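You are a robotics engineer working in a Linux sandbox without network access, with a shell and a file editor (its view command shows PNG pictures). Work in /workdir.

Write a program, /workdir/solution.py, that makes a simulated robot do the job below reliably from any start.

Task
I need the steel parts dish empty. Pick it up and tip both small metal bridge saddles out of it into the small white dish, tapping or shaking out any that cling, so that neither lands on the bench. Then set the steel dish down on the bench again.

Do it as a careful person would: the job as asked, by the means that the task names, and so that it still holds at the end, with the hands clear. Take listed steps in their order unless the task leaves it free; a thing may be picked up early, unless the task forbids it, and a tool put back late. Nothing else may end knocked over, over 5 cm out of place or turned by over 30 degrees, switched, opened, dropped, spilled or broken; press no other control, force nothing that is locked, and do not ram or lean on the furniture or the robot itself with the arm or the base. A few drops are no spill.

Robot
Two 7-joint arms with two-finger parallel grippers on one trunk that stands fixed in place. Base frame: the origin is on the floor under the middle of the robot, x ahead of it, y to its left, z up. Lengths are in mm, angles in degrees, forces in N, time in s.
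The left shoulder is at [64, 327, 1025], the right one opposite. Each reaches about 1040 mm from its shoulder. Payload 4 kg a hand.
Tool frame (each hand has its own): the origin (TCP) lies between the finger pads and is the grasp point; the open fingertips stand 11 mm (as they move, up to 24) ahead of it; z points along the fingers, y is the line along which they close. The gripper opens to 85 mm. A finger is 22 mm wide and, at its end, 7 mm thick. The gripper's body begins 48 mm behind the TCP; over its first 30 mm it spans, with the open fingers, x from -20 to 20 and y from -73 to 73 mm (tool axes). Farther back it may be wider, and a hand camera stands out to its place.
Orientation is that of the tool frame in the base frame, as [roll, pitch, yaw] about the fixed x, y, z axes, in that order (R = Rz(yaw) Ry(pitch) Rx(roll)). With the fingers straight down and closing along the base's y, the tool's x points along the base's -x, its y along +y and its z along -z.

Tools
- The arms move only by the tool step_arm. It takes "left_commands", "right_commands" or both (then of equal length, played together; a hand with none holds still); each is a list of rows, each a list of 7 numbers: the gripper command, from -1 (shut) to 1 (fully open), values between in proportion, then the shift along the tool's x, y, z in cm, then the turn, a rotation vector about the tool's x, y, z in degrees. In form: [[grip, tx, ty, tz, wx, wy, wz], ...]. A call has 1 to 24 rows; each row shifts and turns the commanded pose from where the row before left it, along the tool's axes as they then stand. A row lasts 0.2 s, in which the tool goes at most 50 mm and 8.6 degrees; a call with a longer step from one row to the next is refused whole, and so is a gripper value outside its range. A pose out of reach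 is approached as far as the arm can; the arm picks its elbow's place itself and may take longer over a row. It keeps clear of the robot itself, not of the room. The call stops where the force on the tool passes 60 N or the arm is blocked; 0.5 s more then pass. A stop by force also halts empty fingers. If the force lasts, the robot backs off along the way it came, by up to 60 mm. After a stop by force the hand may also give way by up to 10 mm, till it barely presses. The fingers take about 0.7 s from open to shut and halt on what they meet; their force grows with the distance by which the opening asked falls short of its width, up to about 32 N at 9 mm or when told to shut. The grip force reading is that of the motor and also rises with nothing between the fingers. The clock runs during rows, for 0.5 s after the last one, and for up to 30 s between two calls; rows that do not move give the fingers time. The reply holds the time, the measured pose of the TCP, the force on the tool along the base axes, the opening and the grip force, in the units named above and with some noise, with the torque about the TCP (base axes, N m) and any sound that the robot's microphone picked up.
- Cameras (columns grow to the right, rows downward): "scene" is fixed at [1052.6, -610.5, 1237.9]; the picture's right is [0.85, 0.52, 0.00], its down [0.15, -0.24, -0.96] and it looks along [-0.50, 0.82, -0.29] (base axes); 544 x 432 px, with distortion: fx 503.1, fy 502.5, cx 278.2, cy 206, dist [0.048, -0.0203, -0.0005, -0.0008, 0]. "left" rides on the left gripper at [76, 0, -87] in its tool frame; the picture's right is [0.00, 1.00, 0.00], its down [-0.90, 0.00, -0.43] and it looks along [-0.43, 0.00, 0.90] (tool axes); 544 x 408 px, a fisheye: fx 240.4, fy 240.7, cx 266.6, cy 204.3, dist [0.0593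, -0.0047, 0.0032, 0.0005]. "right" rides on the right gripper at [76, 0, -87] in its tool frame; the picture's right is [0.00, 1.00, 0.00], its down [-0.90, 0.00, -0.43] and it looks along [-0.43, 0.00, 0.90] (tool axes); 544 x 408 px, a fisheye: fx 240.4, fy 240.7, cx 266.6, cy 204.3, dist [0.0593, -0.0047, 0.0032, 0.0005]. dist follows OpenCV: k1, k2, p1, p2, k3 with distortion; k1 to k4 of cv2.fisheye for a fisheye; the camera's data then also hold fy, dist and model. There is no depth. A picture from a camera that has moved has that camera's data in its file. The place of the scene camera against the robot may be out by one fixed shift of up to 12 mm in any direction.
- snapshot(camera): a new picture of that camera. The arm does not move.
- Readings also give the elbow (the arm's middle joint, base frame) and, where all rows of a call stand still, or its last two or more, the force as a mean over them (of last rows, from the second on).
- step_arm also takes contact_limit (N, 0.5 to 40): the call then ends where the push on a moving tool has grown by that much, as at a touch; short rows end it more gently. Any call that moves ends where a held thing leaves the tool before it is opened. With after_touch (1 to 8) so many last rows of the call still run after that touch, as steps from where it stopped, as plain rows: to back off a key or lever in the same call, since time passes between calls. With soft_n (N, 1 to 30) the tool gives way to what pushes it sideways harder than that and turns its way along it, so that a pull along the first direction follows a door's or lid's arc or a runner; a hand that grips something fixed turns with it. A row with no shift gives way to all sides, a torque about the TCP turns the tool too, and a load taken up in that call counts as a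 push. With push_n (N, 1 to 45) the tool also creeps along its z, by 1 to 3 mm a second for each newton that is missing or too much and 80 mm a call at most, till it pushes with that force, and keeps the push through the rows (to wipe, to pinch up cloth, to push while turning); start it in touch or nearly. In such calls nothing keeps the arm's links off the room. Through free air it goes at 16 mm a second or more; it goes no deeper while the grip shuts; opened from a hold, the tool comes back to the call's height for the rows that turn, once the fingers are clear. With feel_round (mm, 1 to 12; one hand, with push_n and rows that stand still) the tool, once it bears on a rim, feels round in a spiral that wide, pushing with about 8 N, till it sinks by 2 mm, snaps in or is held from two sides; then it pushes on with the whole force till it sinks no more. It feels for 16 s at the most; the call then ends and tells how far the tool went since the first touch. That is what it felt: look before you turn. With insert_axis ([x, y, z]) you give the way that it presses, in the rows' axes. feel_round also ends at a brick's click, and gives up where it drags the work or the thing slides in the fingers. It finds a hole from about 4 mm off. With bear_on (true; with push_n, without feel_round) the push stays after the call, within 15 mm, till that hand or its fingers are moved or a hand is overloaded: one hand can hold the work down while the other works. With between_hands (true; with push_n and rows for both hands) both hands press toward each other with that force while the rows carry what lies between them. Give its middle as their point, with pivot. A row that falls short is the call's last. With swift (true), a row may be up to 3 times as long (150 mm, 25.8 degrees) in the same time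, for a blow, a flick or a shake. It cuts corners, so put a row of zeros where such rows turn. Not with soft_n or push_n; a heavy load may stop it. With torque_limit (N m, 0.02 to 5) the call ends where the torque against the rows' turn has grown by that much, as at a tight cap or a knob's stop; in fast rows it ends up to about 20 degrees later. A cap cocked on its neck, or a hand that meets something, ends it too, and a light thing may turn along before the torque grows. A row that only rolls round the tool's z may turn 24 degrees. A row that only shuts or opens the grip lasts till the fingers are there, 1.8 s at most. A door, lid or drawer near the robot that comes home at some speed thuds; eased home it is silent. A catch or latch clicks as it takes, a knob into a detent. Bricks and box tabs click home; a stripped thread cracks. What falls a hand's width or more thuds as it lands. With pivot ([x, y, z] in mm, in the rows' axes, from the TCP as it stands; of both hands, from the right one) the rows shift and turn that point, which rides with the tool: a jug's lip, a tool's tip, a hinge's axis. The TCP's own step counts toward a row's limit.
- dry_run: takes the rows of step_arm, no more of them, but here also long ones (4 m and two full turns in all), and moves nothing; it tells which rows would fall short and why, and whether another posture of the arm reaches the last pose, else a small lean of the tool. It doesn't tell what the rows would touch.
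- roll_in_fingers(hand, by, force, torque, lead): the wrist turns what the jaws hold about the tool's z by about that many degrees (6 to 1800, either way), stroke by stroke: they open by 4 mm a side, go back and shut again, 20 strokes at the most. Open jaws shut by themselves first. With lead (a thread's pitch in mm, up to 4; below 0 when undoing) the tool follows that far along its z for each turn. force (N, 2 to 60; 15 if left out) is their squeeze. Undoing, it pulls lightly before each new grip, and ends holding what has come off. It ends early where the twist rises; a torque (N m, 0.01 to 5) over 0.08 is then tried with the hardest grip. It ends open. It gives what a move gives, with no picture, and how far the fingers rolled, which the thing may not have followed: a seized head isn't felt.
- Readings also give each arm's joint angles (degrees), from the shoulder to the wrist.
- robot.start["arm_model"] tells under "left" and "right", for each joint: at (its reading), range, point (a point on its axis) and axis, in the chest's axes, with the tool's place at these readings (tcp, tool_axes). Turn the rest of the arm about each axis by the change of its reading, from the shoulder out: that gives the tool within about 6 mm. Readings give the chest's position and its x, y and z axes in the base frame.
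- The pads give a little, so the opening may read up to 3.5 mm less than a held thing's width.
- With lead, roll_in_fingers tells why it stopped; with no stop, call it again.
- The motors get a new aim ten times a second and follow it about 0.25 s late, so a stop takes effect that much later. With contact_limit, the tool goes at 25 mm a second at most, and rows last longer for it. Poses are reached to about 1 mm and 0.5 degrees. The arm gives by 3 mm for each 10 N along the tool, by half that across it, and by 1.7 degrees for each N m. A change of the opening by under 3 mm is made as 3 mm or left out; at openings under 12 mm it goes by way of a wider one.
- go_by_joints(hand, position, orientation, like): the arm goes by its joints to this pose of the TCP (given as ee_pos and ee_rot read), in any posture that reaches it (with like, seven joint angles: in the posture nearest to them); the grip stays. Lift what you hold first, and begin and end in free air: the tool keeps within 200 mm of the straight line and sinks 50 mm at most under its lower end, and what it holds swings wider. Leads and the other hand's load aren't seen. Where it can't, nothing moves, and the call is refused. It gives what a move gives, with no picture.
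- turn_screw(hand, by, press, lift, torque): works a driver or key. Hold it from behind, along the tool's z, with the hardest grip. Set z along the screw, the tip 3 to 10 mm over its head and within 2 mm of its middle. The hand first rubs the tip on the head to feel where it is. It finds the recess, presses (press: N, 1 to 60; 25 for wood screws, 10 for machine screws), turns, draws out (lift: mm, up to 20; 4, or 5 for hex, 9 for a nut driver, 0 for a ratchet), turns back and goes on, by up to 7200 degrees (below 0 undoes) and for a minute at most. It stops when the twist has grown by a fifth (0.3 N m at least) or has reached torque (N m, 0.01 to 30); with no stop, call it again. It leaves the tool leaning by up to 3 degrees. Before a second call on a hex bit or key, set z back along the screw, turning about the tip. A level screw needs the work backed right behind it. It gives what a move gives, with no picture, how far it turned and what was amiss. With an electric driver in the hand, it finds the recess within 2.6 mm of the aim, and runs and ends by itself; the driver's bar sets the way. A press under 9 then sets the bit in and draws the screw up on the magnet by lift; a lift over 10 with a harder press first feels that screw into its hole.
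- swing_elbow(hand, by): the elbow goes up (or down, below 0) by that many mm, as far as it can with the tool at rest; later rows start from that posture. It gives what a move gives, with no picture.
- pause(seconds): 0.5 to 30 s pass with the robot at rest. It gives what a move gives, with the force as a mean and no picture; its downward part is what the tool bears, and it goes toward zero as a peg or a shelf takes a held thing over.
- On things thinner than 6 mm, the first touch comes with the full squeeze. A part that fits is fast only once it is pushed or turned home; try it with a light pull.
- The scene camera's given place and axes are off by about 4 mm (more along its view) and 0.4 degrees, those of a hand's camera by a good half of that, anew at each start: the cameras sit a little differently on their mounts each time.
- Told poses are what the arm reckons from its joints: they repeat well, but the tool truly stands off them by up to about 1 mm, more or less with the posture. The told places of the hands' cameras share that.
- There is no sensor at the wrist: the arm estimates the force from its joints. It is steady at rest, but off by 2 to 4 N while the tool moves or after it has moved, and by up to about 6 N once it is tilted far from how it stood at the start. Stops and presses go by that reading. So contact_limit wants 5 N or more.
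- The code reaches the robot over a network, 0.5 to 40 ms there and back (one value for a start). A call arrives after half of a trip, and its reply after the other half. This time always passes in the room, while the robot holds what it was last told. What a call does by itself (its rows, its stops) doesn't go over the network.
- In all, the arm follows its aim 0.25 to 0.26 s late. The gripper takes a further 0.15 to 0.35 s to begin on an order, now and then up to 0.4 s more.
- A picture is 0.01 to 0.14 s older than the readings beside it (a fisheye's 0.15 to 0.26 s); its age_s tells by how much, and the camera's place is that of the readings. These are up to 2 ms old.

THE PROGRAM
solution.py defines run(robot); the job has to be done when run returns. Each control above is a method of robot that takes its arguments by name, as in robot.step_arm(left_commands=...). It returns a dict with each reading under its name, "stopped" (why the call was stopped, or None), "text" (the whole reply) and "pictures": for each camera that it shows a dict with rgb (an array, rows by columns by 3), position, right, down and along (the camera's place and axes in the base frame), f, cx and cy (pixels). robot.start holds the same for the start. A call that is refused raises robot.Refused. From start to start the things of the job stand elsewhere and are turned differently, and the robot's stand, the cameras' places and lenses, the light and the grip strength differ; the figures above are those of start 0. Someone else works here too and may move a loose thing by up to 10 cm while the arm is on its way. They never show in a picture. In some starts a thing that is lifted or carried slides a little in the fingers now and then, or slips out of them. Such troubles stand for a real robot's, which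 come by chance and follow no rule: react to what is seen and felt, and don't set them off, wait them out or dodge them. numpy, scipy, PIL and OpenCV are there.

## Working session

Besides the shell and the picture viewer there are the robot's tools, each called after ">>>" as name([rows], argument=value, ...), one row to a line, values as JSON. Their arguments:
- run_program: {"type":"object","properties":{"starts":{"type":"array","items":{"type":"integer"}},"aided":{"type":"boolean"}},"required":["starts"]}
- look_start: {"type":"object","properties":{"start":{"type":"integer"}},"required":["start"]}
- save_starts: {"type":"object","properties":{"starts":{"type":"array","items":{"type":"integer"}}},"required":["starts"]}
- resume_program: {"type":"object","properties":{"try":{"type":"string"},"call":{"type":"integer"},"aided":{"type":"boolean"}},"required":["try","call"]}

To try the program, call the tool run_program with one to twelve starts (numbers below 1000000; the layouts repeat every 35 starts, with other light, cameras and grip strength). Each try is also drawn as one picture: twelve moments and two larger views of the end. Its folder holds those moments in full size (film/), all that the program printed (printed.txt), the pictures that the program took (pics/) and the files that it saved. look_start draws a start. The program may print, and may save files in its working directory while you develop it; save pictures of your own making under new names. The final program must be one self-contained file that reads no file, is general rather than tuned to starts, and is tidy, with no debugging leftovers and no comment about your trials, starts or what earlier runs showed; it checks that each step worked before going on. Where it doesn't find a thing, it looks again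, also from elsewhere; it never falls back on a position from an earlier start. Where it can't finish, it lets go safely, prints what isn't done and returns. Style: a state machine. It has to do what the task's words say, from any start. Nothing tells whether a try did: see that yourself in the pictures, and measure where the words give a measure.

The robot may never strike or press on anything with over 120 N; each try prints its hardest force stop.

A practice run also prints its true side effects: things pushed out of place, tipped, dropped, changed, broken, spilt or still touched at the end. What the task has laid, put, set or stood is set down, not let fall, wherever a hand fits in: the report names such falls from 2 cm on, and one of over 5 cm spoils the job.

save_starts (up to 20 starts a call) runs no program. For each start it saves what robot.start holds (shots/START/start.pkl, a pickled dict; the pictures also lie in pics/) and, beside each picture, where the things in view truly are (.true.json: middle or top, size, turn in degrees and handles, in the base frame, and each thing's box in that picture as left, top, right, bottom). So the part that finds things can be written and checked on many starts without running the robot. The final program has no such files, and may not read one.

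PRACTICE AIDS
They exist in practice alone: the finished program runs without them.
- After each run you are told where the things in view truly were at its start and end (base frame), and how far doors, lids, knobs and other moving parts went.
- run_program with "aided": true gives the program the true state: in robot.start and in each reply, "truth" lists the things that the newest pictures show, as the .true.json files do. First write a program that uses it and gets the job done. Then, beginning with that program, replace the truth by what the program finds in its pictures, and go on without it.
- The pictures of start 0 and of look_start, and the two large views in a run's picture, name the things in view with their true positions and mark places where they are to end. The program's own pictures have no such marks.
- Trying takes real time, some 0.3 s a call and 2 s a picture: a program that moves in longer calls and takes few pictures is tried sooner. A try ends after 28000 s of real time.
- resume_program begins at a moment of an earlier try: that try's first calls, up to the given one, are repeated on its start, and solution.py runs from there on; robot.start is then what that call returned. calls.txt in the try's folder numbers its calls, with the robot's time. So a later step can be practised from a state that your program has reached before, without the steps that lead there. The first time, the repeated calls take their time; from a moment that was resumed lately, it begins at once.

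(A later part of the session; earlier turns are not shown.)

View /workdir/pics/survey0.png

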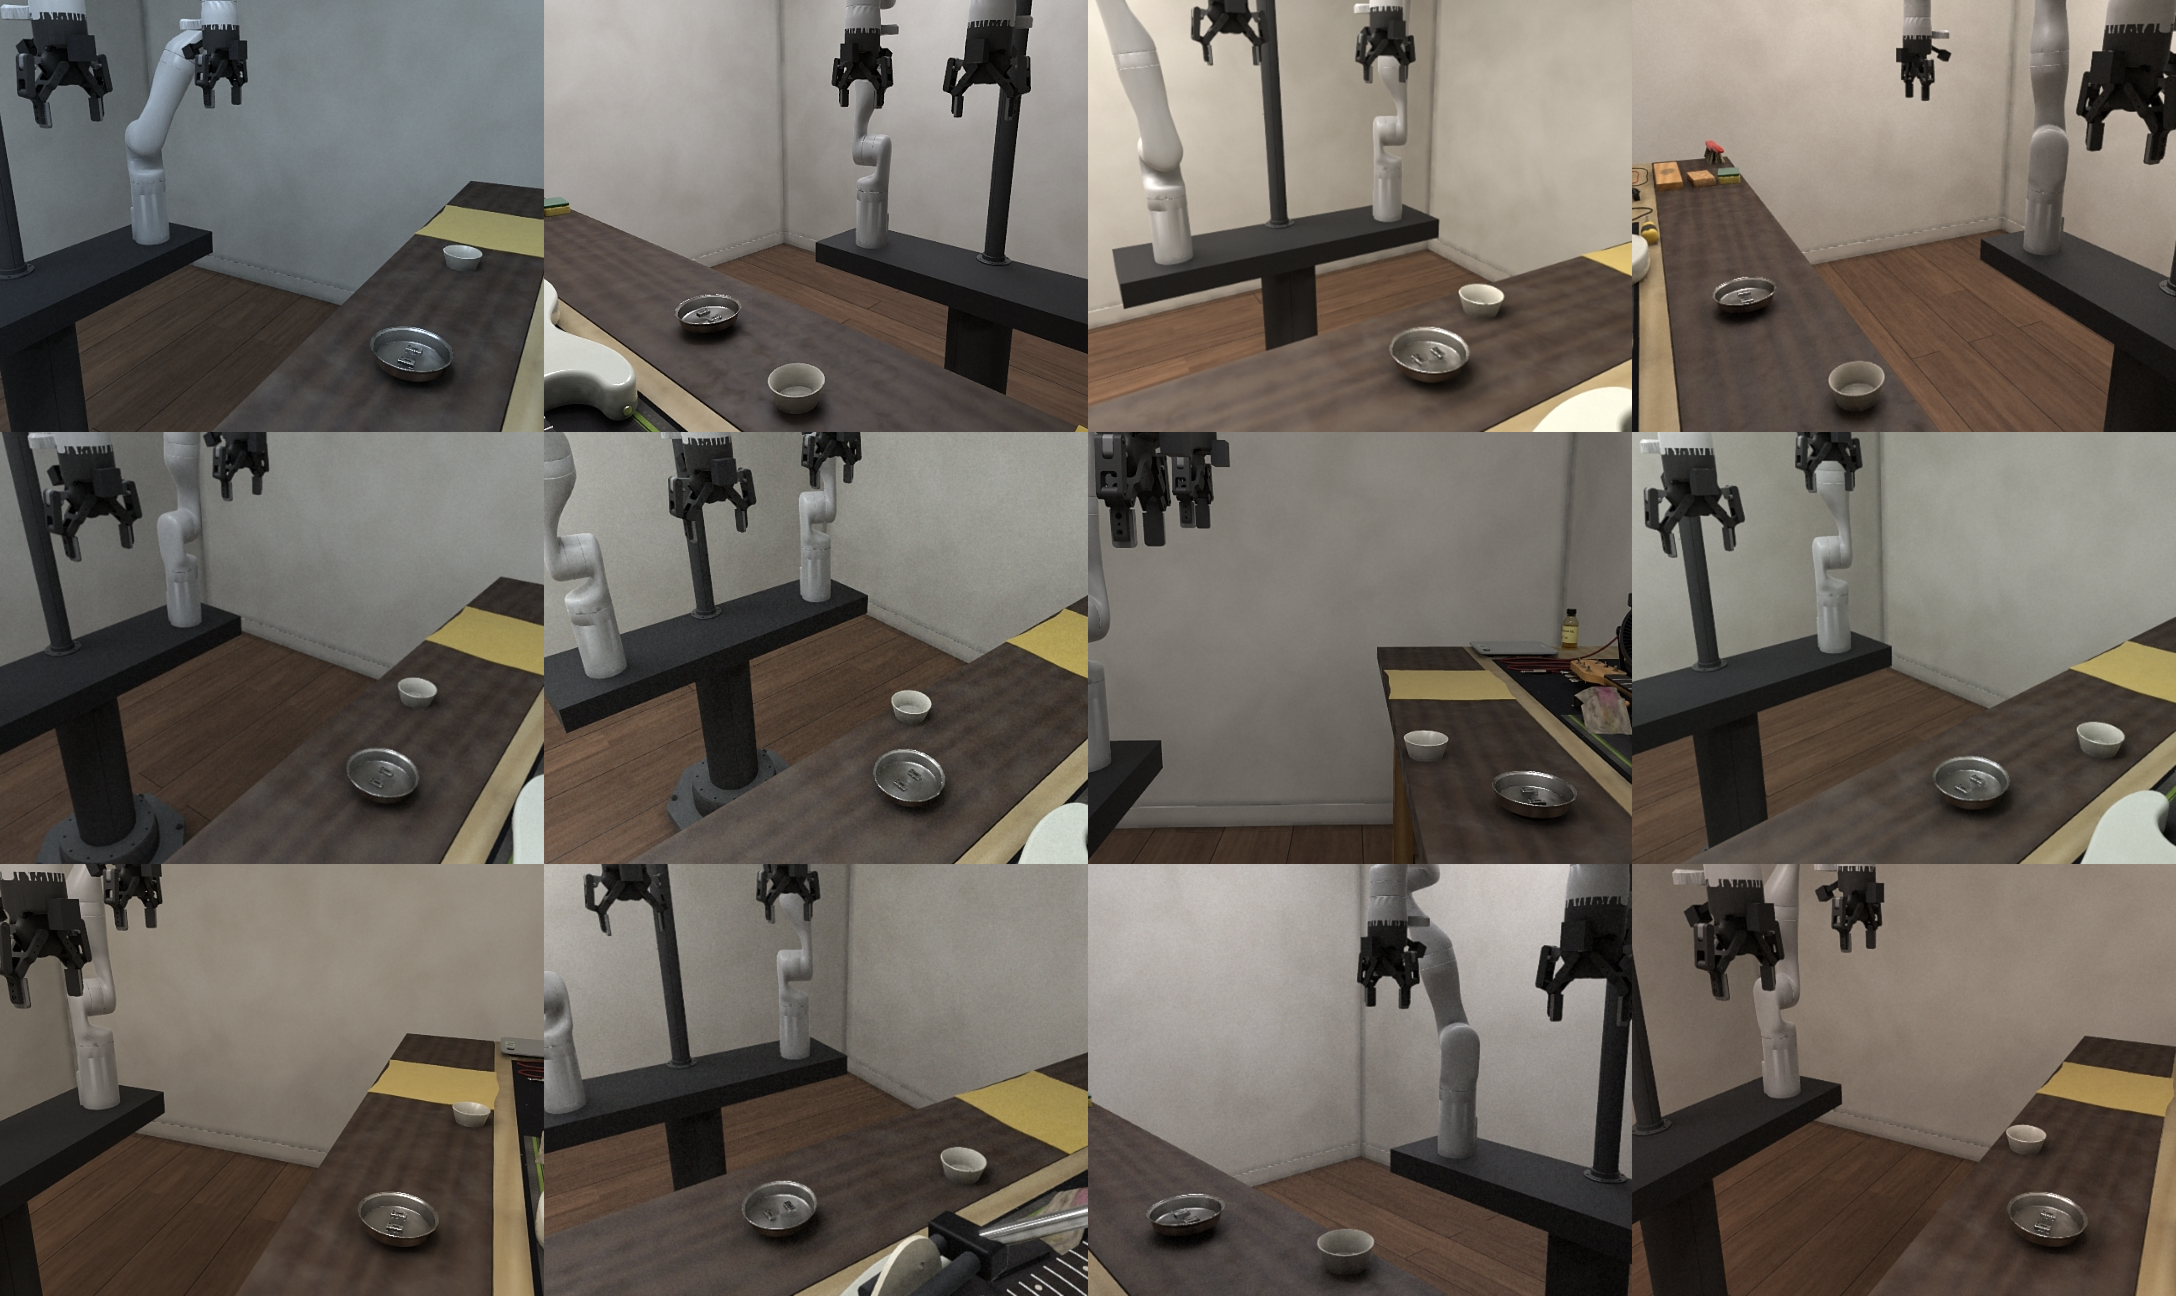

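View /workdir/pics/survey12.png

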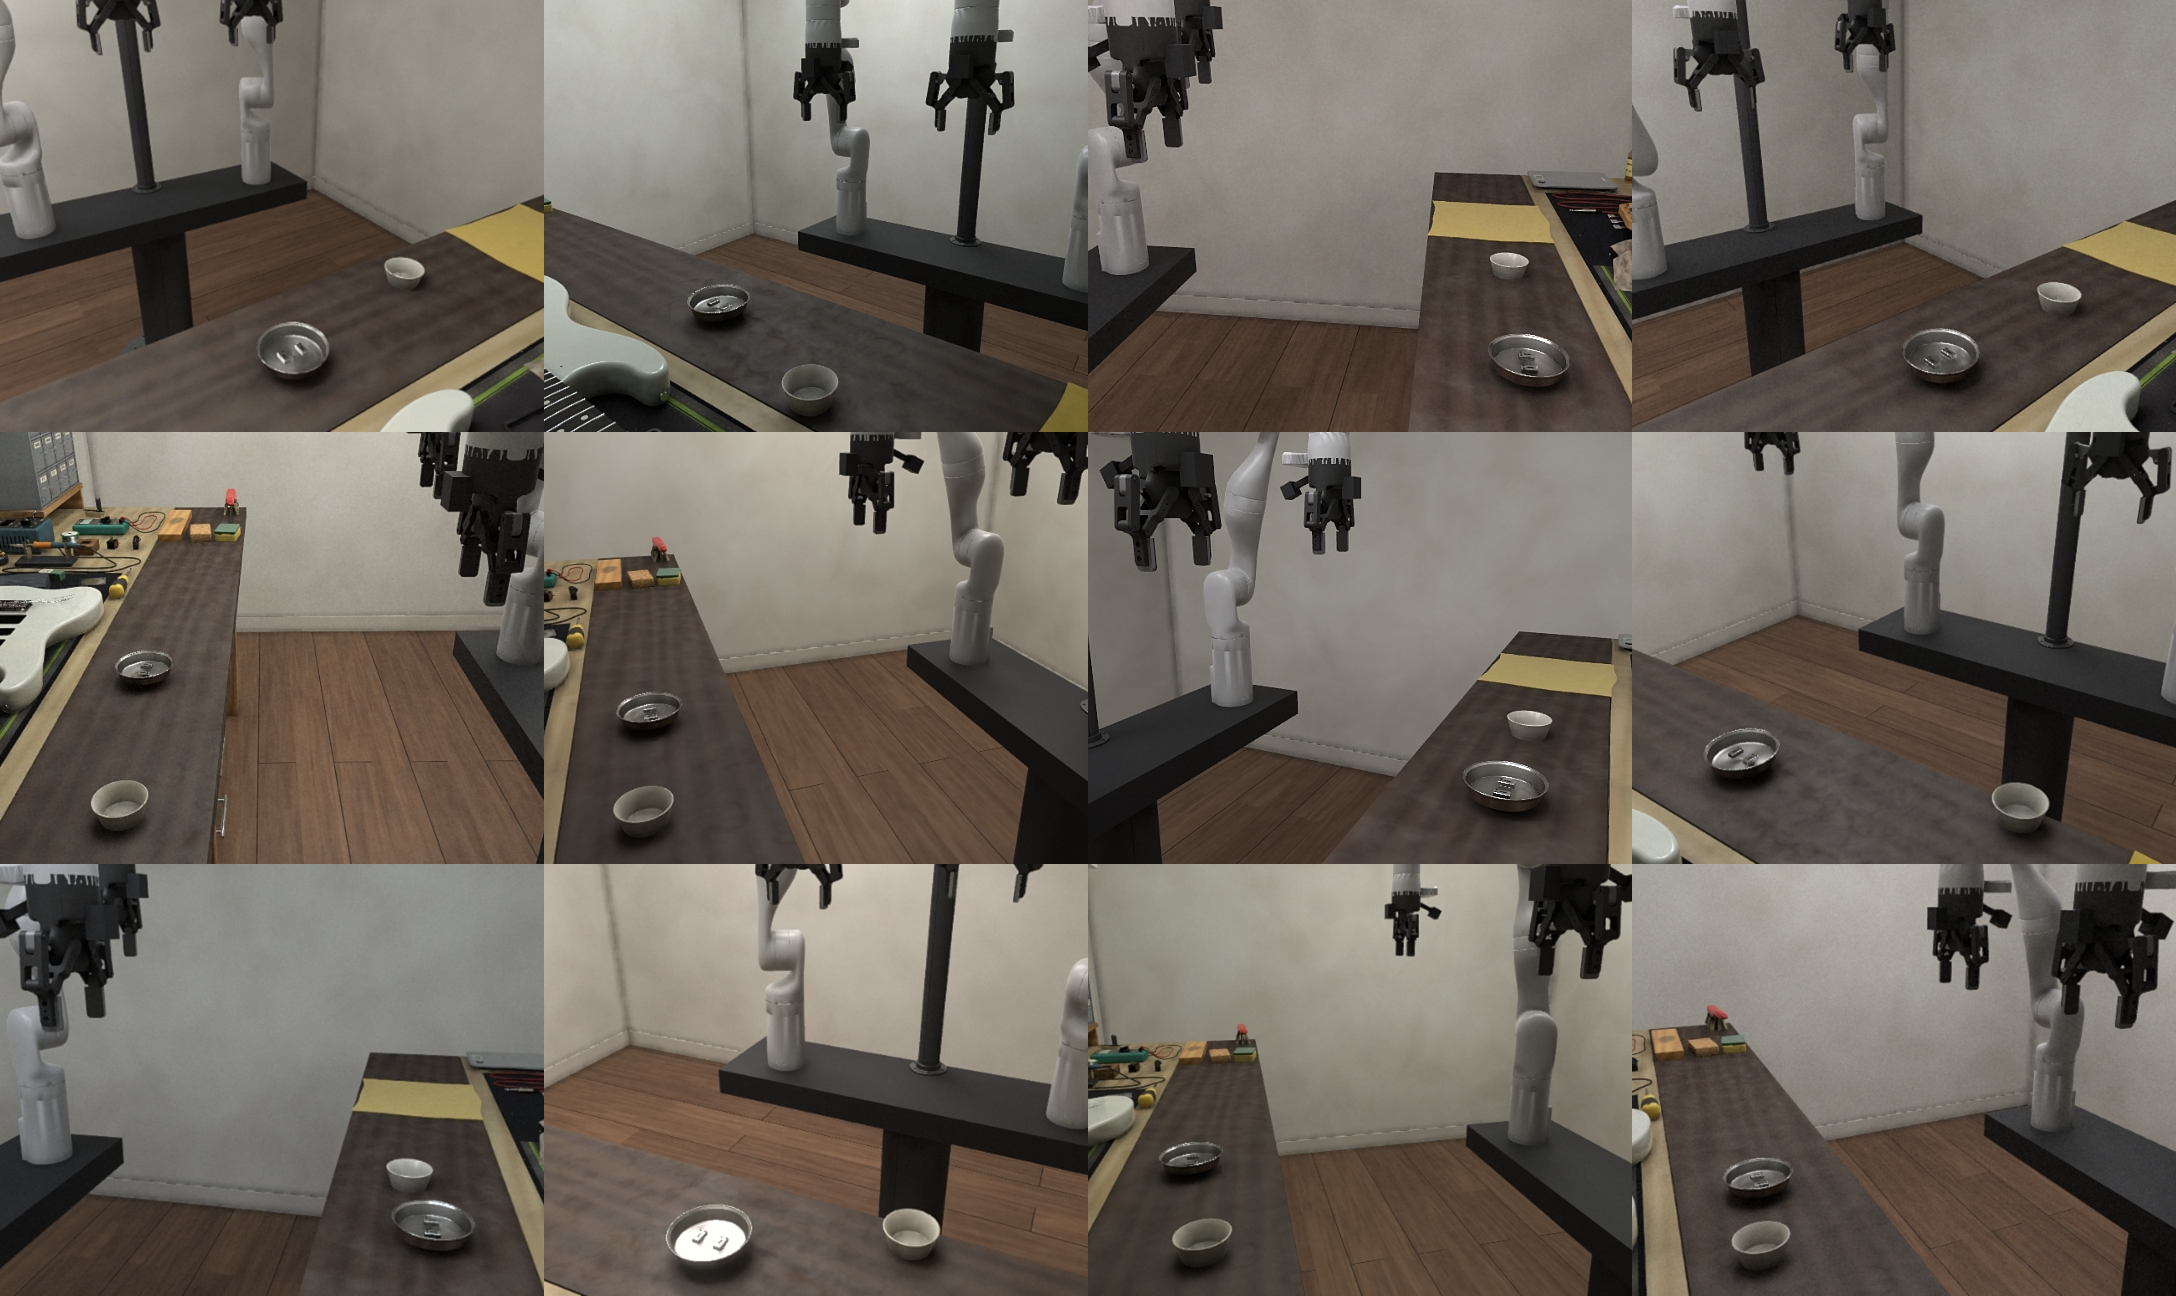

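View /workdir/pics/survey24.png

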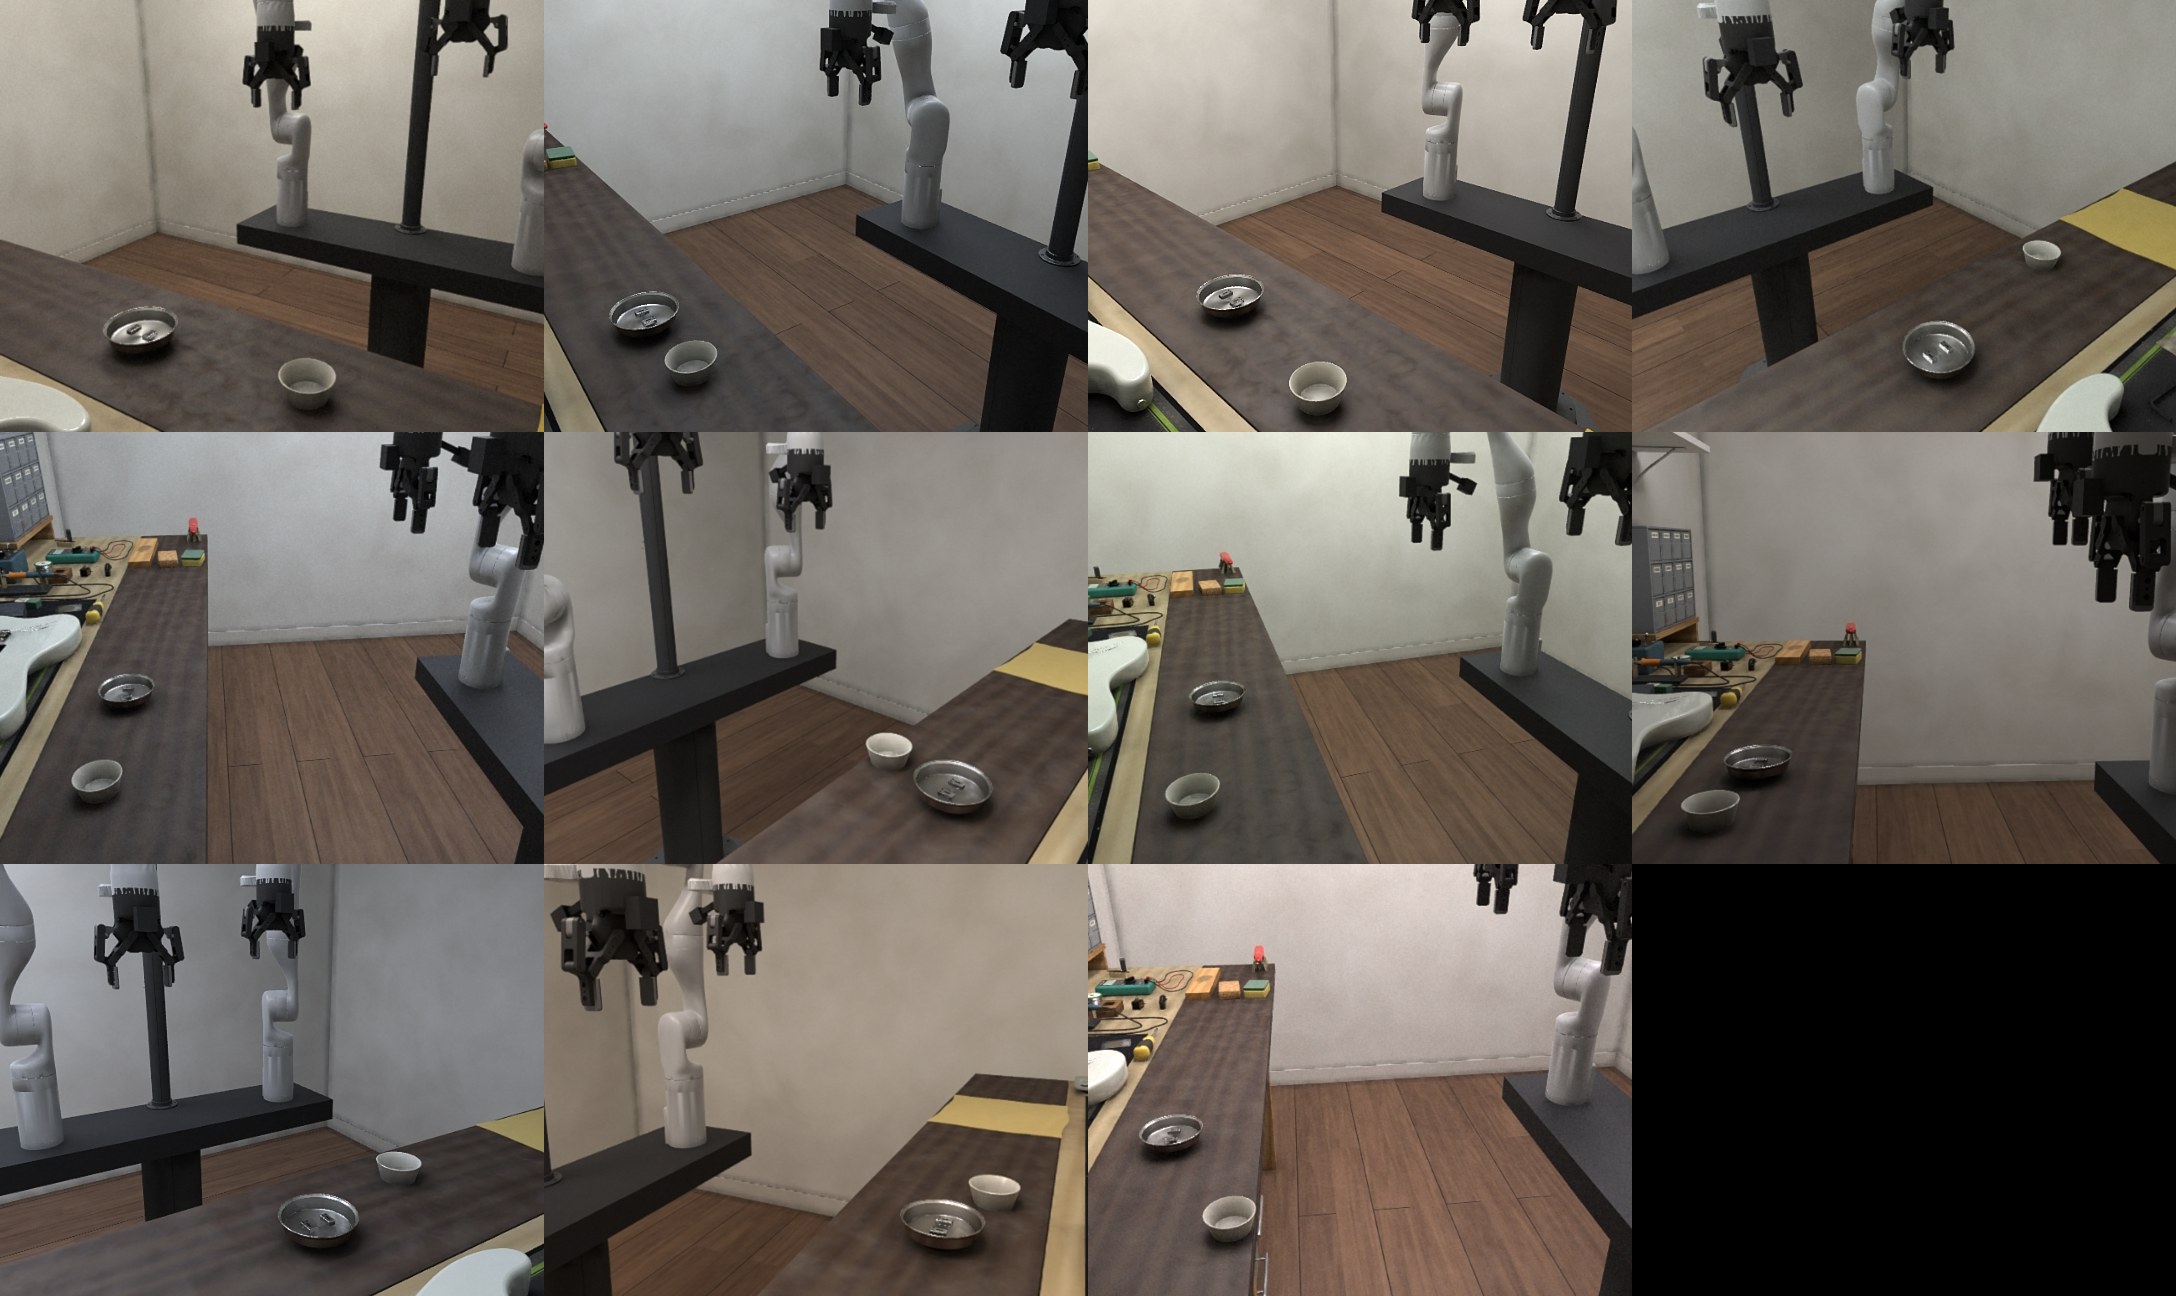

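```bash
cd /workdir; cat > zoom.py <<'E'
import pickle, json, numpy as np, cv2
out=[]
for i in (0,6,8,18,21,29,31,33):
    s=pickle.load(open(f'shots/{i}/start.pkl','rb'))
    t=json.load(open(f'shots/{i}/pics/000_scene.true.json'))
    b=t['things'][0]['box']; cx,cy=(b[0]+b[2])//2,(b[1]+b[3])//2
    im=np.pad(s['pictures']['scene']['rgb'],((60,60),(60,60),(0,0)))
    c=im[cy+20:cy+100,cx+5:cx+115]
    c=(255*(c/255.)**0.7).astype(np.uint8)
    out.append(cv2.resize(c,None,fx=4.5,fy=4.5,interpolation=cv2.INTER_CUBIC))
cv2.imwrite('pics/zoom.png',np.vstack([np.hstack(out[:4]),np.hstack(out[4:])])[:,:,::-1])
E
python3 zoom.py
```

```text
(no output)
```

View /workdir/pics/zoom.png

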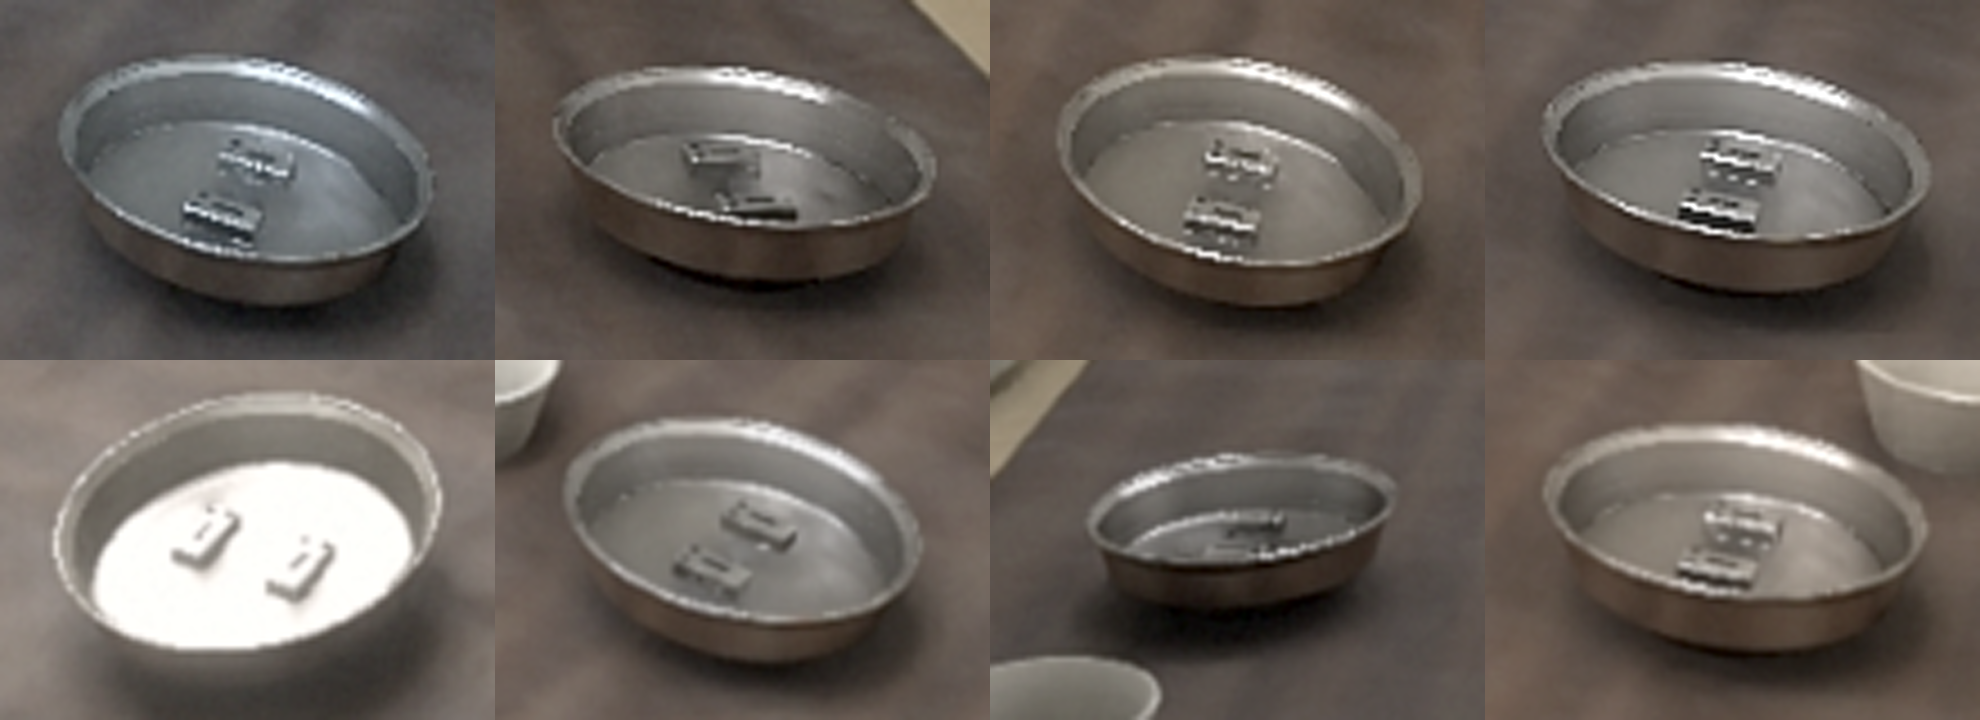

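```bash
cd /workdir; mkdir -p dev; cat > dev/base.py <<'E'
import math, pickle, time
import cv2
import numpy as np
from scipy.spatial.transform import Rotation as Rot

UP = np.array([0., 0., 1.])
def unit(v):
    v = np.asarray(v, float); return v / np.linalg.norm(v)
def rot(axis, deg):
    return Rot.from_rotvec(unit(axis) * math.radians(deg)).as_matrix()
def frame(z, xhint):
    z = unit(z); x = unit(np.asarray(xhint, float) - z * np.dot(xhint, z))
    return np.column_stack([x, np.cross(z, x), z])
def euler(R): return Rot.from_matrix(R).as_euler('xyz', degrees=True)
def from_euler(e): return Rot.from_euler('xyz', e, degrees=True).as_matrix()

class Bot:
    def __init__(s, robot):
        s.r = robot; s.last = robot.start; s.grip = {'left': 1., 'right': 1.}; s.n = 0
    def pose(s, h): return np.array(s.last[h + '_ee_pos'], float), from_euler(s.last[h + '_ee_rot'])
    def rows(s, h, poses, mm=40, deg=7):
        p, R = s.pose(h); rows = []
        for q, Q in poses:
            w = Rot.from_matrix(R.T @ Q).as_rotvec()
            n = max(1, math.ceil(np.linalg.norm(q - p) / mm - 1e-6), math.ceil(math.degrees(np.linalg.norm(w)) / deg - 1e-6))
            d = (q - p) / n
            for i in range(n):
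                rows.append([s.grip[h], *(R.T @ d / 10), *np.degrees(w / n)])
                R = R @ Rot.from_rotvec(w / n).as_matrix()
            p = q
        return [[float(x) for x in r] for r in rows]
    def move(s, h, poses, mm=40, deg=7, **kw):
        rows = s.rows(h, poses, mm, deg)
        for i in range(0, len(rows), 24):
            s.last = s.r.step_arm(**{h + '_commands': rows[i:i + 24]}, **kw)
            if s.last['stopped']: print('STOP', s.last['stopped']); break
        p, R = s.pose(h)
        print(h, 't', s.last['time_s'], 'err', (p - poses[-1][0]).round(1), round(math.degrees(Rot.from_matrix(R.T @ poses[-1][1]).magnitude()), 2), 'q', s.last[h + '_joint angles'], 'F', s.last[h + '_wrist_force'], s.last[h + '_wrist_torque'], 'w', s.last[h + '_width'], s.last[h + '_finger_force'])
        return s.last
    def joints(s, h, p, R, like=None):
        kw = {'like': [float(x) for x in like]} if like is not None else {}
        s.last = s.r.go_by_joints(hand=h, position=[float(x) for x in p], orientation=[float(x) for x in euler(R)], **kw)
        return s.last
    def setgrip(s, h, g, n=1):
        s.grip[h] = g
        s.last = s.r.step_arm(**{h + '_commands': [[g, 0, 0, 0, 0, 0, 0]] * n})
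        print('grip', s.last[h + '_width'], s.last[h + '_finger_force'], s.last[h + '_wrist_force'], s.last[h + '_wrist_torque'])
    def snap(s, cam, name=None):
        r = s.r.snapshot(camera=cam)
        s.n += 1
        pickle.dump(r, open(f'snap_{s.n:02d}_{name or cam}.pkl', 'wb'))
        return r
def truth(r, name): return [t for t in r['truth'] if t['name'] == name]
E
cat > dev/e1.py <<'E'
def look_pose(target, dist, az, lean):
    z = np.array([math.sin(math.radians(lean)) * math.cos(math.radians(az)), math.sin(math.radians(lean)) * math.sin(math.radians(az)), -math.cos(math.radians(lean))])
    R = frame(z, [math.cos(math.radians(az)), math.sin(math.radians(az)), 1.0])
    return R, z
def run(robot):
    b = Bot(robot)
    print(robot.start['truth'])
    C = np.array(truth(robot.start, 'steel parts dish')[0]['centre'])
    W = np.array(truth(robot.start, 'small oil dish')[0]['centre'])
    R, z = look_pose(C, 0, 17, 45)
    r = b.joints('right', C + [-60, -20, 170], R); print(r['text']); print(r.keys(), r['pictures'].keys())
    b.snap('right')
    r = b.move('right', [(C + [0, 0, 70], R)]); print(r['text']); print(r.keys(), r['pictures'].keys())
    b.snap('right')
    b.move('right', [(C + [-70, -20, 50], R)])
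    b.snap('right')
    R2, z = look_pose(C, 0, 17, 80)
    b.move('right', [(C + [-120, -35, 40], R2)])
    b.snap('right')
    R3, z = look_pose(C, 0, 17, 100); R3 = frame(z, UP)
    b.move('right', [(C + [-190, -55, 10], R3)])
    b.move('right', [(C + [-220, -65, -50], R3)])
    b.snap('right')
    R, z = look_pose(W, 0, -10, 45)
    r = b.joints('left', W + [-60, 10, 170], R); print(r['text'])
    b.snap('left')
    b.move('left', [(W + [0, 0, 60], R)])
    b.snap('left')
    R2, z = look_pose(W, 0, -10, 80)
    b.move('left', [(W + [-90, 15, 40], R2)])
    b.snap('left')
    b.snap('scene')
    print(robot.dry_run(left_commands=[[1, 0, 0, 30, 0, 0, 0]]))
E
cat dev/base.py dev/e1.py > solution.py
```

```text
(no output)
```

>>> run_program(starts=[1], aided=true)

```text
start 1: the program ran to its end; ended at 24 s after 19 calls; force stops 0; side effects: none; picture: runs/003_start1/film.png
truly, at the start (base frame, mm): steel parts dish middle [800.0, -100.0, 865.0], turned -90.0 degrees; small oil dish middle [837.0, 130.0, 864.0], turned -127.0 degrees; bridge saddle middle [800.0, -115.0, 867.0], turned -90.0 degrees; bridge saddle middle [800.0, -85.0, 867.0], turned -90.0 degrees
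truly, at the end (base frame, mm): steel parts dish middle [800.0, -100.0, 865.0], turned -90.0 degrees; small oil dish middle [837.0, 130.0, 864.0], turned -127.0 degrees; bridge saddle middle [800.0, -115.0, 867.0], turned -90.0 degrees; bridge saddle middle [800.0, -85.0, 867.0], turned -90.0 degrees; truss rod wrench middle [1036.0, 94.0, 858.0], turned -90.0 degrees; stained rag middle [1028.0, 246.0, 880.0], its own corners [[1011.0, 337.0, 854.0], [977.0, 166.0, 855.0], [1050.0, 157.0, 857.0], [1078.0, 306.0, 853.0]], 71% lying open; maple offcut middle [1038.0, 254.0, 880.0], turned -100.0 degrees; neck rest middle [1100.0, 202.0, 877.0], turned -90.0 degrees; felt polishing wheel middle [1117.0, 135.0, 867.0], turned to -0.0 degrees (shut 0.0, open 360.0); yellow duster middle [792.0, 518.0, 851.0], its own corners [[658.0, 655.0, 851.0], [654.0, 395.0, 851.0], [917.0, 387.0, 851.0], [921.0, 648.0, 851.0]], 100% lying open; grey ruled work mat middle [1085.0, -50.0, 854.0], turned -90.0 degrees; low e tuning key middle [1042.0, 412.0, 884.0], turned to 0.0 degrees (shut 0.0, open 360.0); black bench mat middle [1133.0, 284.0, 851.0], turned -90.0 degrees; small oil bottle middle [1169.0, 192.0, 878.0], turned -90.0 degrees; a string tuning key middle [1046.0, 448.0, 884.0], turned to 0.0 degrees (shut 0.0, open 360.0); shim packet middle [1145.0, -16.0, 858.0], turned -70.0 degrees
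truly, parts that move: felt polishing wheel turns from 0 (shut) to 360 (open) degrees: -0 at the start, -0 to -0 on the way, -0 at the end; low e tuning key turns from 0 (shut) to 360 (open) degrees: 0 at the start, 0 to 0 on the way, 0 at the end; a string tuning key turns from 0 (shut) to 360 (open) degrees: 0 at the start, 0 to 0 on the way, 0 at the end
': [10.0, 20.0, 6.0], 'yaw': -90.0, 'tilt': 0, 'foot_top_z': [864.0, 870.0]}, {'name': 'bridge saddle', 'centre': [800.0, -85.0, 867.0], 'size': [10.0, 20.0, 6.0], 'yaw': -90.0, 'tilt': 0, 'foot_top_z': [864.0, 870.0]}, {'name': 'truss rod wrench', 'centre': [1036.0, 94.0, 858.0], 'size': [103.0, 32.0, 8.0], 'yaw': -90.0, 'tilt': 0, 'foot_top_z': [854.0, 862.0]}, {'name': 'stained rag', 'centre': [1028.0, 246.0, 880.0], 'corners': [[1078.0, 306.0, 853.0], [1011.0, 337.0, 854.0], [977.0, 166.0, 855.0], [1050.0, 157.0, 857.0]], 'top_z': 908.0, 'own_corners': [[1011.0, 337.0, 854.0], [977.0, 166.0, 855.0], [1050.0, 157.0, 857.0], [1078.0, 306.0, 853.0]], 'lies_open': 0.71}, {'name': 'maple offcut', 'centre': [1038.0, 254.0, 880.0], 'size': [50.0, 28.0, 50.0], 'yaw': -100.0, 'tilt': 0, 'foot_top_z': [855.0, 905.0]}, {'name': 'neck rest', 'centre': [1100.0, 202.0, 877.0], 'size': [89.0, 109.0, 49.0], 'yaw': -90.0, 'tilt': 0, 'foot_top_z': [853.0, 901.0]}, {'name': 'felt polishing wheel', 'centre': [1117.0, 135.0, 867.0], 'moves': 'turns', 'axis': [0.95, 0.28, 0.17], 'pivot': [1144.0, 143.0, 872.0], 'now': -0.0, 'shut_open': [0.0, 360.0]}, {'name': 'yellow duster', 'centre': [792.0, 518.0, 851.0], 'corners': [[917.0, 387.0, 851.0], [921.0, 648.0, 851.0], [658.0, 655.0, 851.0], [654.0, 395.0, 851.0]], 'top_z': 852.0, 'own_corners': [[658.0, 655.0, 851.0], [654.0, 395.0, 851.0], [917.0, 387.0, 851.0], [921.0, 648.0, 851.0]],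 'lies_open': 1.0}, {'name': 'grey ruled work mat', 'centre': [1085.0, -50.0, 854.0], 'size': [640.0, 240.0, 2.0], 'yaw': -90.0, 'tilt': 0, 'foot_top_z': [853.0, 855.0]}, {'name': 'low e tuning key', 'centre': [1042.0, 412.0, 884.0], 'handles': [[1042.0, 412.0, 884.0]], 'moves': 'turns', 'axis': [-1.0, 0.0, 0.0], 'pivot': [1063.0, 412.0, 884.0], 'now': 0.0, 'shut_open': [0.0, 360.0]}, {'name': 'black bench mat', 'centre': [1133.0, 284.0, 851.0], 'size': [972.0, 351.0, 3.0], 'yaw': -90.0, 'tilt': 0, 'foot_top_z': [850.0, 853.0]}, {'name': 'small oil bottle', 'centre': [1169.0, 192.0, 878.0], 'size': [23.0, 23.0, 46.0], 'yaw': -90.0, 'tilt': 0, 'foot_top_z': [855.0, 901.0]}, {'name': 'a string tuning key', 'centre': [1046.0, 448.0, 884.0], 'handles': [[1046.0, 448.0, 884.0]], 'moves': 'turns', 'axis': [-1.0, 0.0, 0.0], 'pivot': [1067.0, 448.0, 884.0], 'now': 0.0, 'shut_open': [0.0, 360.0]}, {'name': 'shim packet', 'centre': [1145.0, -16.0, 858.0], 'size': [50.0, 24.0, 6.0], 'yaw': -70.0, 'tilt': 0, 'foot_top_z': [855.0, 861.0]}], 'pictures': {}}
```

```bash
cd /workdir; ls runs/003_start1 runs/003_start1/pics; cat runs/003_start1/calls.txt | cut -c1-200; cut -c1-330 runs/003_start1/printed.txt | grep -v "^truth" | head -90
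```

```text
runs/003_start1:
calls.txt
film
film.png
pics
printed.txt
snap_01_right.pkl
snap_02_right.pkl
snap_03_right.pkl
snap_04_right.pkl
snap_05_right.pkl
snap_06_left.pkl
snap_07_left.pkl
snap_08_left.pkl
snap_09_scene.pkl
solution.py

runs/003_start1/pics:
000_left.json
000_left.png
000_right.json
000_right.png
000_scene.json
000_scene.png
003_right.json
003_right.png
005_right.json
005_right.png
007_right.json
007_right.png
009_right.json
009_right.png
013_right.json
013_right.png
016_left.json
016_left.png
018_left.json
018_left.png
020_left.json
020_left.png
021_scene.json
021_scene.png
1 6.5 s go_by_joints
2 6.5 s snapshot
3 7.7 s step_arm
4 7.8 s snapshot
5 8.7 s step_arm
6 8.7 s snapshot
7 11.0 s step_arm
8 11.0 s snapshot
9 12.3 s step_arm
10 13.2 s step_arm
11 13.3 s snapshot
12 19.6 s go_by_joints
13 19.6 s snapshot
14 21.0 s step_arm
15 21.1 s snapshot
16 24.3 s step_arm
17 24.3 s snapshot
18 24.4 s snapshot
19 24.4 s dry_run
[{'name': 'steel parts dish', 'centre': [800.0, -100.0, 865.0], 'size': [100.0, 98.0, 30.0], 'yaw': -90.0, 'tilt': 0, 'foot_top_z': [850.0, 880.0]}, {'name': 'small oil dish', 'centre': [837.0, 130.0, 864.0], 'size': [68.0, 66.0, 29.0], 'yaw': -127.0, 'tilt': 0, 'foot_top_z': [850.0, 879.0]}, {'name': 'bridge saddle', 'centre': 
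time_s: 6.5
left_ee_pos: [357.6, 118.1, 1168.0]
left_ee_rot: [179.9, -0.2, -179.9]
left_wrist_force: [0.6, -0.1, -0.9]
left_wrist_torque: [0.09, 0.02, 0.02]
left_width: 85.1
left_finger_force: 0.1
left_joint angles: [31.1, 7.5, -5.0, 76.1, 0.6, 96.6, 144.0]
left_elbow: [108.9, 307.1, 1442.0]
right_ee_pos: [740.3, -119.8, 1034.8]
right_ee_rot: [179.9, -45.0, 17.3]
right_wrist_force: [0.5, 0.5, 1.0]
right_wrist_torque: [-0.08, -0.06, 0.04]
right_width: 85.1
right_finger_force: 0.1
right_joint angles: [36.6, 31.8, 31.3, 86.6, -43.4, 24.7, 34.8]
right_elbow: [244.0, -201.0, 1381.0]
chest position: [-0.1, -0.2, 1024.8]
chest axes: [[1.0, 0.0, 0.0], [0.0, 1.0, 0.0], [0.0, 0.0, 1.0]]
dict_keys(['stopped', 'text', 'time_s', 'left_ee_pos', 'left_ee_rot', 'left_wrist_force', 'left_wrist_torque', 'left_width', 'left_finger_force', 'left_joint angles', 'left_elbow', 'right_ee_pos', 'right_ee_rot', 'right_wrist_force', 'right_wrist_torque', 'right_width', 'right_finger_force', 'right_joint angles', 'right_elbow', 
right t 7.7 err [-0.5 -0.4  0.4] 0.24 q [29.6, 45.2, 22.4, 79.9, -52.1, 17.0, 41.8] F [0.9, -0.7, 0.0] [0.15, 0.08, 0.22] w 85.1 0.0
time_s: 7.7
left_ee_pos: [357.6, 118.1, 1168.1]
left_ee_rot: [179.9, -0.1, -179.9]
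left_wrist_force: [-0.7, -0.9, -0.7]
left_wrist_torque: [0.17, -0.15, -0.11]
left_width: 85.1
left_finger_force: 0.0
left_joint angles: [31.1, 7.5, -5.0, 76.1, 0.6, 96.6, 144.0]
left_elbow: [108.9, 307.1, 1442.0]
right_ee_pos: [799.5, -100.4, 935.4]
right_ee_rot: [-179.9, -45.0, 16.7]
right_wrist_force: [0.9, -0.7, 0.0]
right_wrist_torque: [0.15, 0.08, 0.22]
right_width: 85.1
right_finger_force: 0.0
right_joint angles: [29.6, 45.2, 22.4, 79.9, -52.1, 17.0, 41.8]
right_elbow: [324.0, -186.9, 1320.0]
right joints allow a turn about the tool's z of: [230.0, -230.0]
chest position: [-0.1, -0.2, 1024.8]
chest axes: [[1.0, 0.0, 0.0], [0.0, 1.0, 0.0], [0.0, 0.0, 1.0]]
dict_keys(['stopped', 'text', 'time_s', 'left_ee_pos', 'left_ee_rot', 'left_wrist_force', 'left_wrist_torque', 'left_width', 'left_finger_force', 'left_joint angles', 'left_elbow', 'right_ee_pos', 'right_ee_rot', 'right_wrist_force', 'right_wrist_torque', 'right_width', 'right_finger_force', 'right_joint angles', 'right_elbow', 
right t 8.7 err [-0.3 -0.3  0.9] 0.42 q [17.9, 38.1, 0.5, 97.0, -54.5, -0.5, 53.7] F [1.1, -1.1, 0.3] [0.07, 0.18, 0.16] w 85.1 0.0
right t 11.0 err [ 0.3  0.6 -0.5] 0.47 q [-5.6, 60.3, -32.0, 124.2, 0.2, -78.5, 27.7] F [0.3, -2.1, 0.7] [0.14, -0.1, 0.35] w 85.1 0.1
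right t 12.3 err [ 0.2 -0.5  0.1] 0.3 q [-8.7, 87.3, -29.1, 126.6, 29.5, -117.0, 42.2] F [1.5, -0.8, 0.7] [-0.11, -0.01, 0.33] w 85.1 0.1
right t 13.2 err [-0.3 -0.1 -0.8] 0.51 q [-14.2, 101.0, -29.7, 122.9, 43.5, -117.7, 53.0] F [0.4, 0.0, 0.3] [0.0, 0.01, 0.12] w 85.1 0.0
time_s: 19.6
left_ee_pos: [776.3, 139.8, 1033.7]
left_ee_rot: [-179.8, -45.0, -10.2]
left_wrist_force: [-1.6, -0.2, 1.1]
left_wrist_torque: [0.13, -0.05, 0.14]
left_width: 85.1
left_finger_force: 0.0
left_joint angles: [44.3, 40.1, 49.9, 80.3, -54.1, 32.2, 32.7]
left_elbow: [262.0, 143.9, 1344.1]
right_ee_pos: [580.0, -165.0, 814.6]
right_ee_rot: [1.7, -79.7, -164.7]
right_wrist_force: [0.5, -0.5, -0.3]
right_wrist_torque: [0.01, -0.1, 0.17]
right_width: 85.1
right_finger_force: 0.0
right_joint angles: [-14.2, 100.9, -29.7, 123.0, 43.4, -117.6, 52.9]
right_elbow: [460.1, -438.0, 947.9]
chest position: [-0.1, -0.2, 1024.8]
chest axes: [[1.0, 0.0, 0.0], [0.0, 1.0, 0.0], [0.0, 0.0, 1.0]]
left t 21.0 err [ 0.7  0.2 -0.2] 0.1 q [35.6, 52.9, 40.1, 73.3, -63.5, 24.9, 39.1] F [0.3, 1.8, 2.0] [-0.13, 0.34, -0.03] w 85.1 0.0
left t 24.3 err [ 0.6 -0.7  0.8] 0.41 q [-3.8, 61.9, -33.0, 112.3, -7.9, -72.7, 29.9] F [1.6, 0.4, 2.3] [0.12, 0.61, 0.01] w 85.1 0.1
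{'stopped': None, 'text': 'every row is in reach', 'every row is in reach': '', 'truth': [{'name': 'steel parts dish', 'centre': [800.0, -100.0, 865.0], 'size': [100.0, 98.0, 30.0], 'yaw': -90.0, 'tilt': 0, 'foot_top_z': [850.0, 880.0]}, {'name': 'small oil dish', 'centre': [837.0, 130.0, 864.0], 'size': [68.0, 66.0, 29.0], 'yaw
```

```bash
cd /workdir; cat > dev/mont.py <<'E'
import sys, cv2, numpy as np, glob
out=sys.argv[1]; cols=int(sys.argv[2]); sc=float(sys.argv[3]); fs=sys.argv[4:]
ims=[]
for f in fs:
    a=cv2.imread(f); a=cv2.resize(a,(int(544*sc),int(408*sc)),interpolation=cv2.INTER_CUBIC if sc>1 else cv2.INTER_AREA)
    cv2.putText(a,f.split('/')[-1][:-4],(5,15),0,0.5,(0,255,255),1); ims.append(a)
while len(ims)%cols: ims.append(np.zeros_like(ims[0]))
cv2.imwrite(out,np.vstack([np.hstack(ims[i:i+cols]) for i in range(0,len(ims),cols)]))
E
python3 dev/mont.py pics/m.png 3 1.2 runs/003_start1/pics/0{03,05,07,09,13}_right.png runs/003_start1/pics/0{16,18,20}_left.png runs/003_start1/pics/021_scene.png
```

```text
(no output)
```

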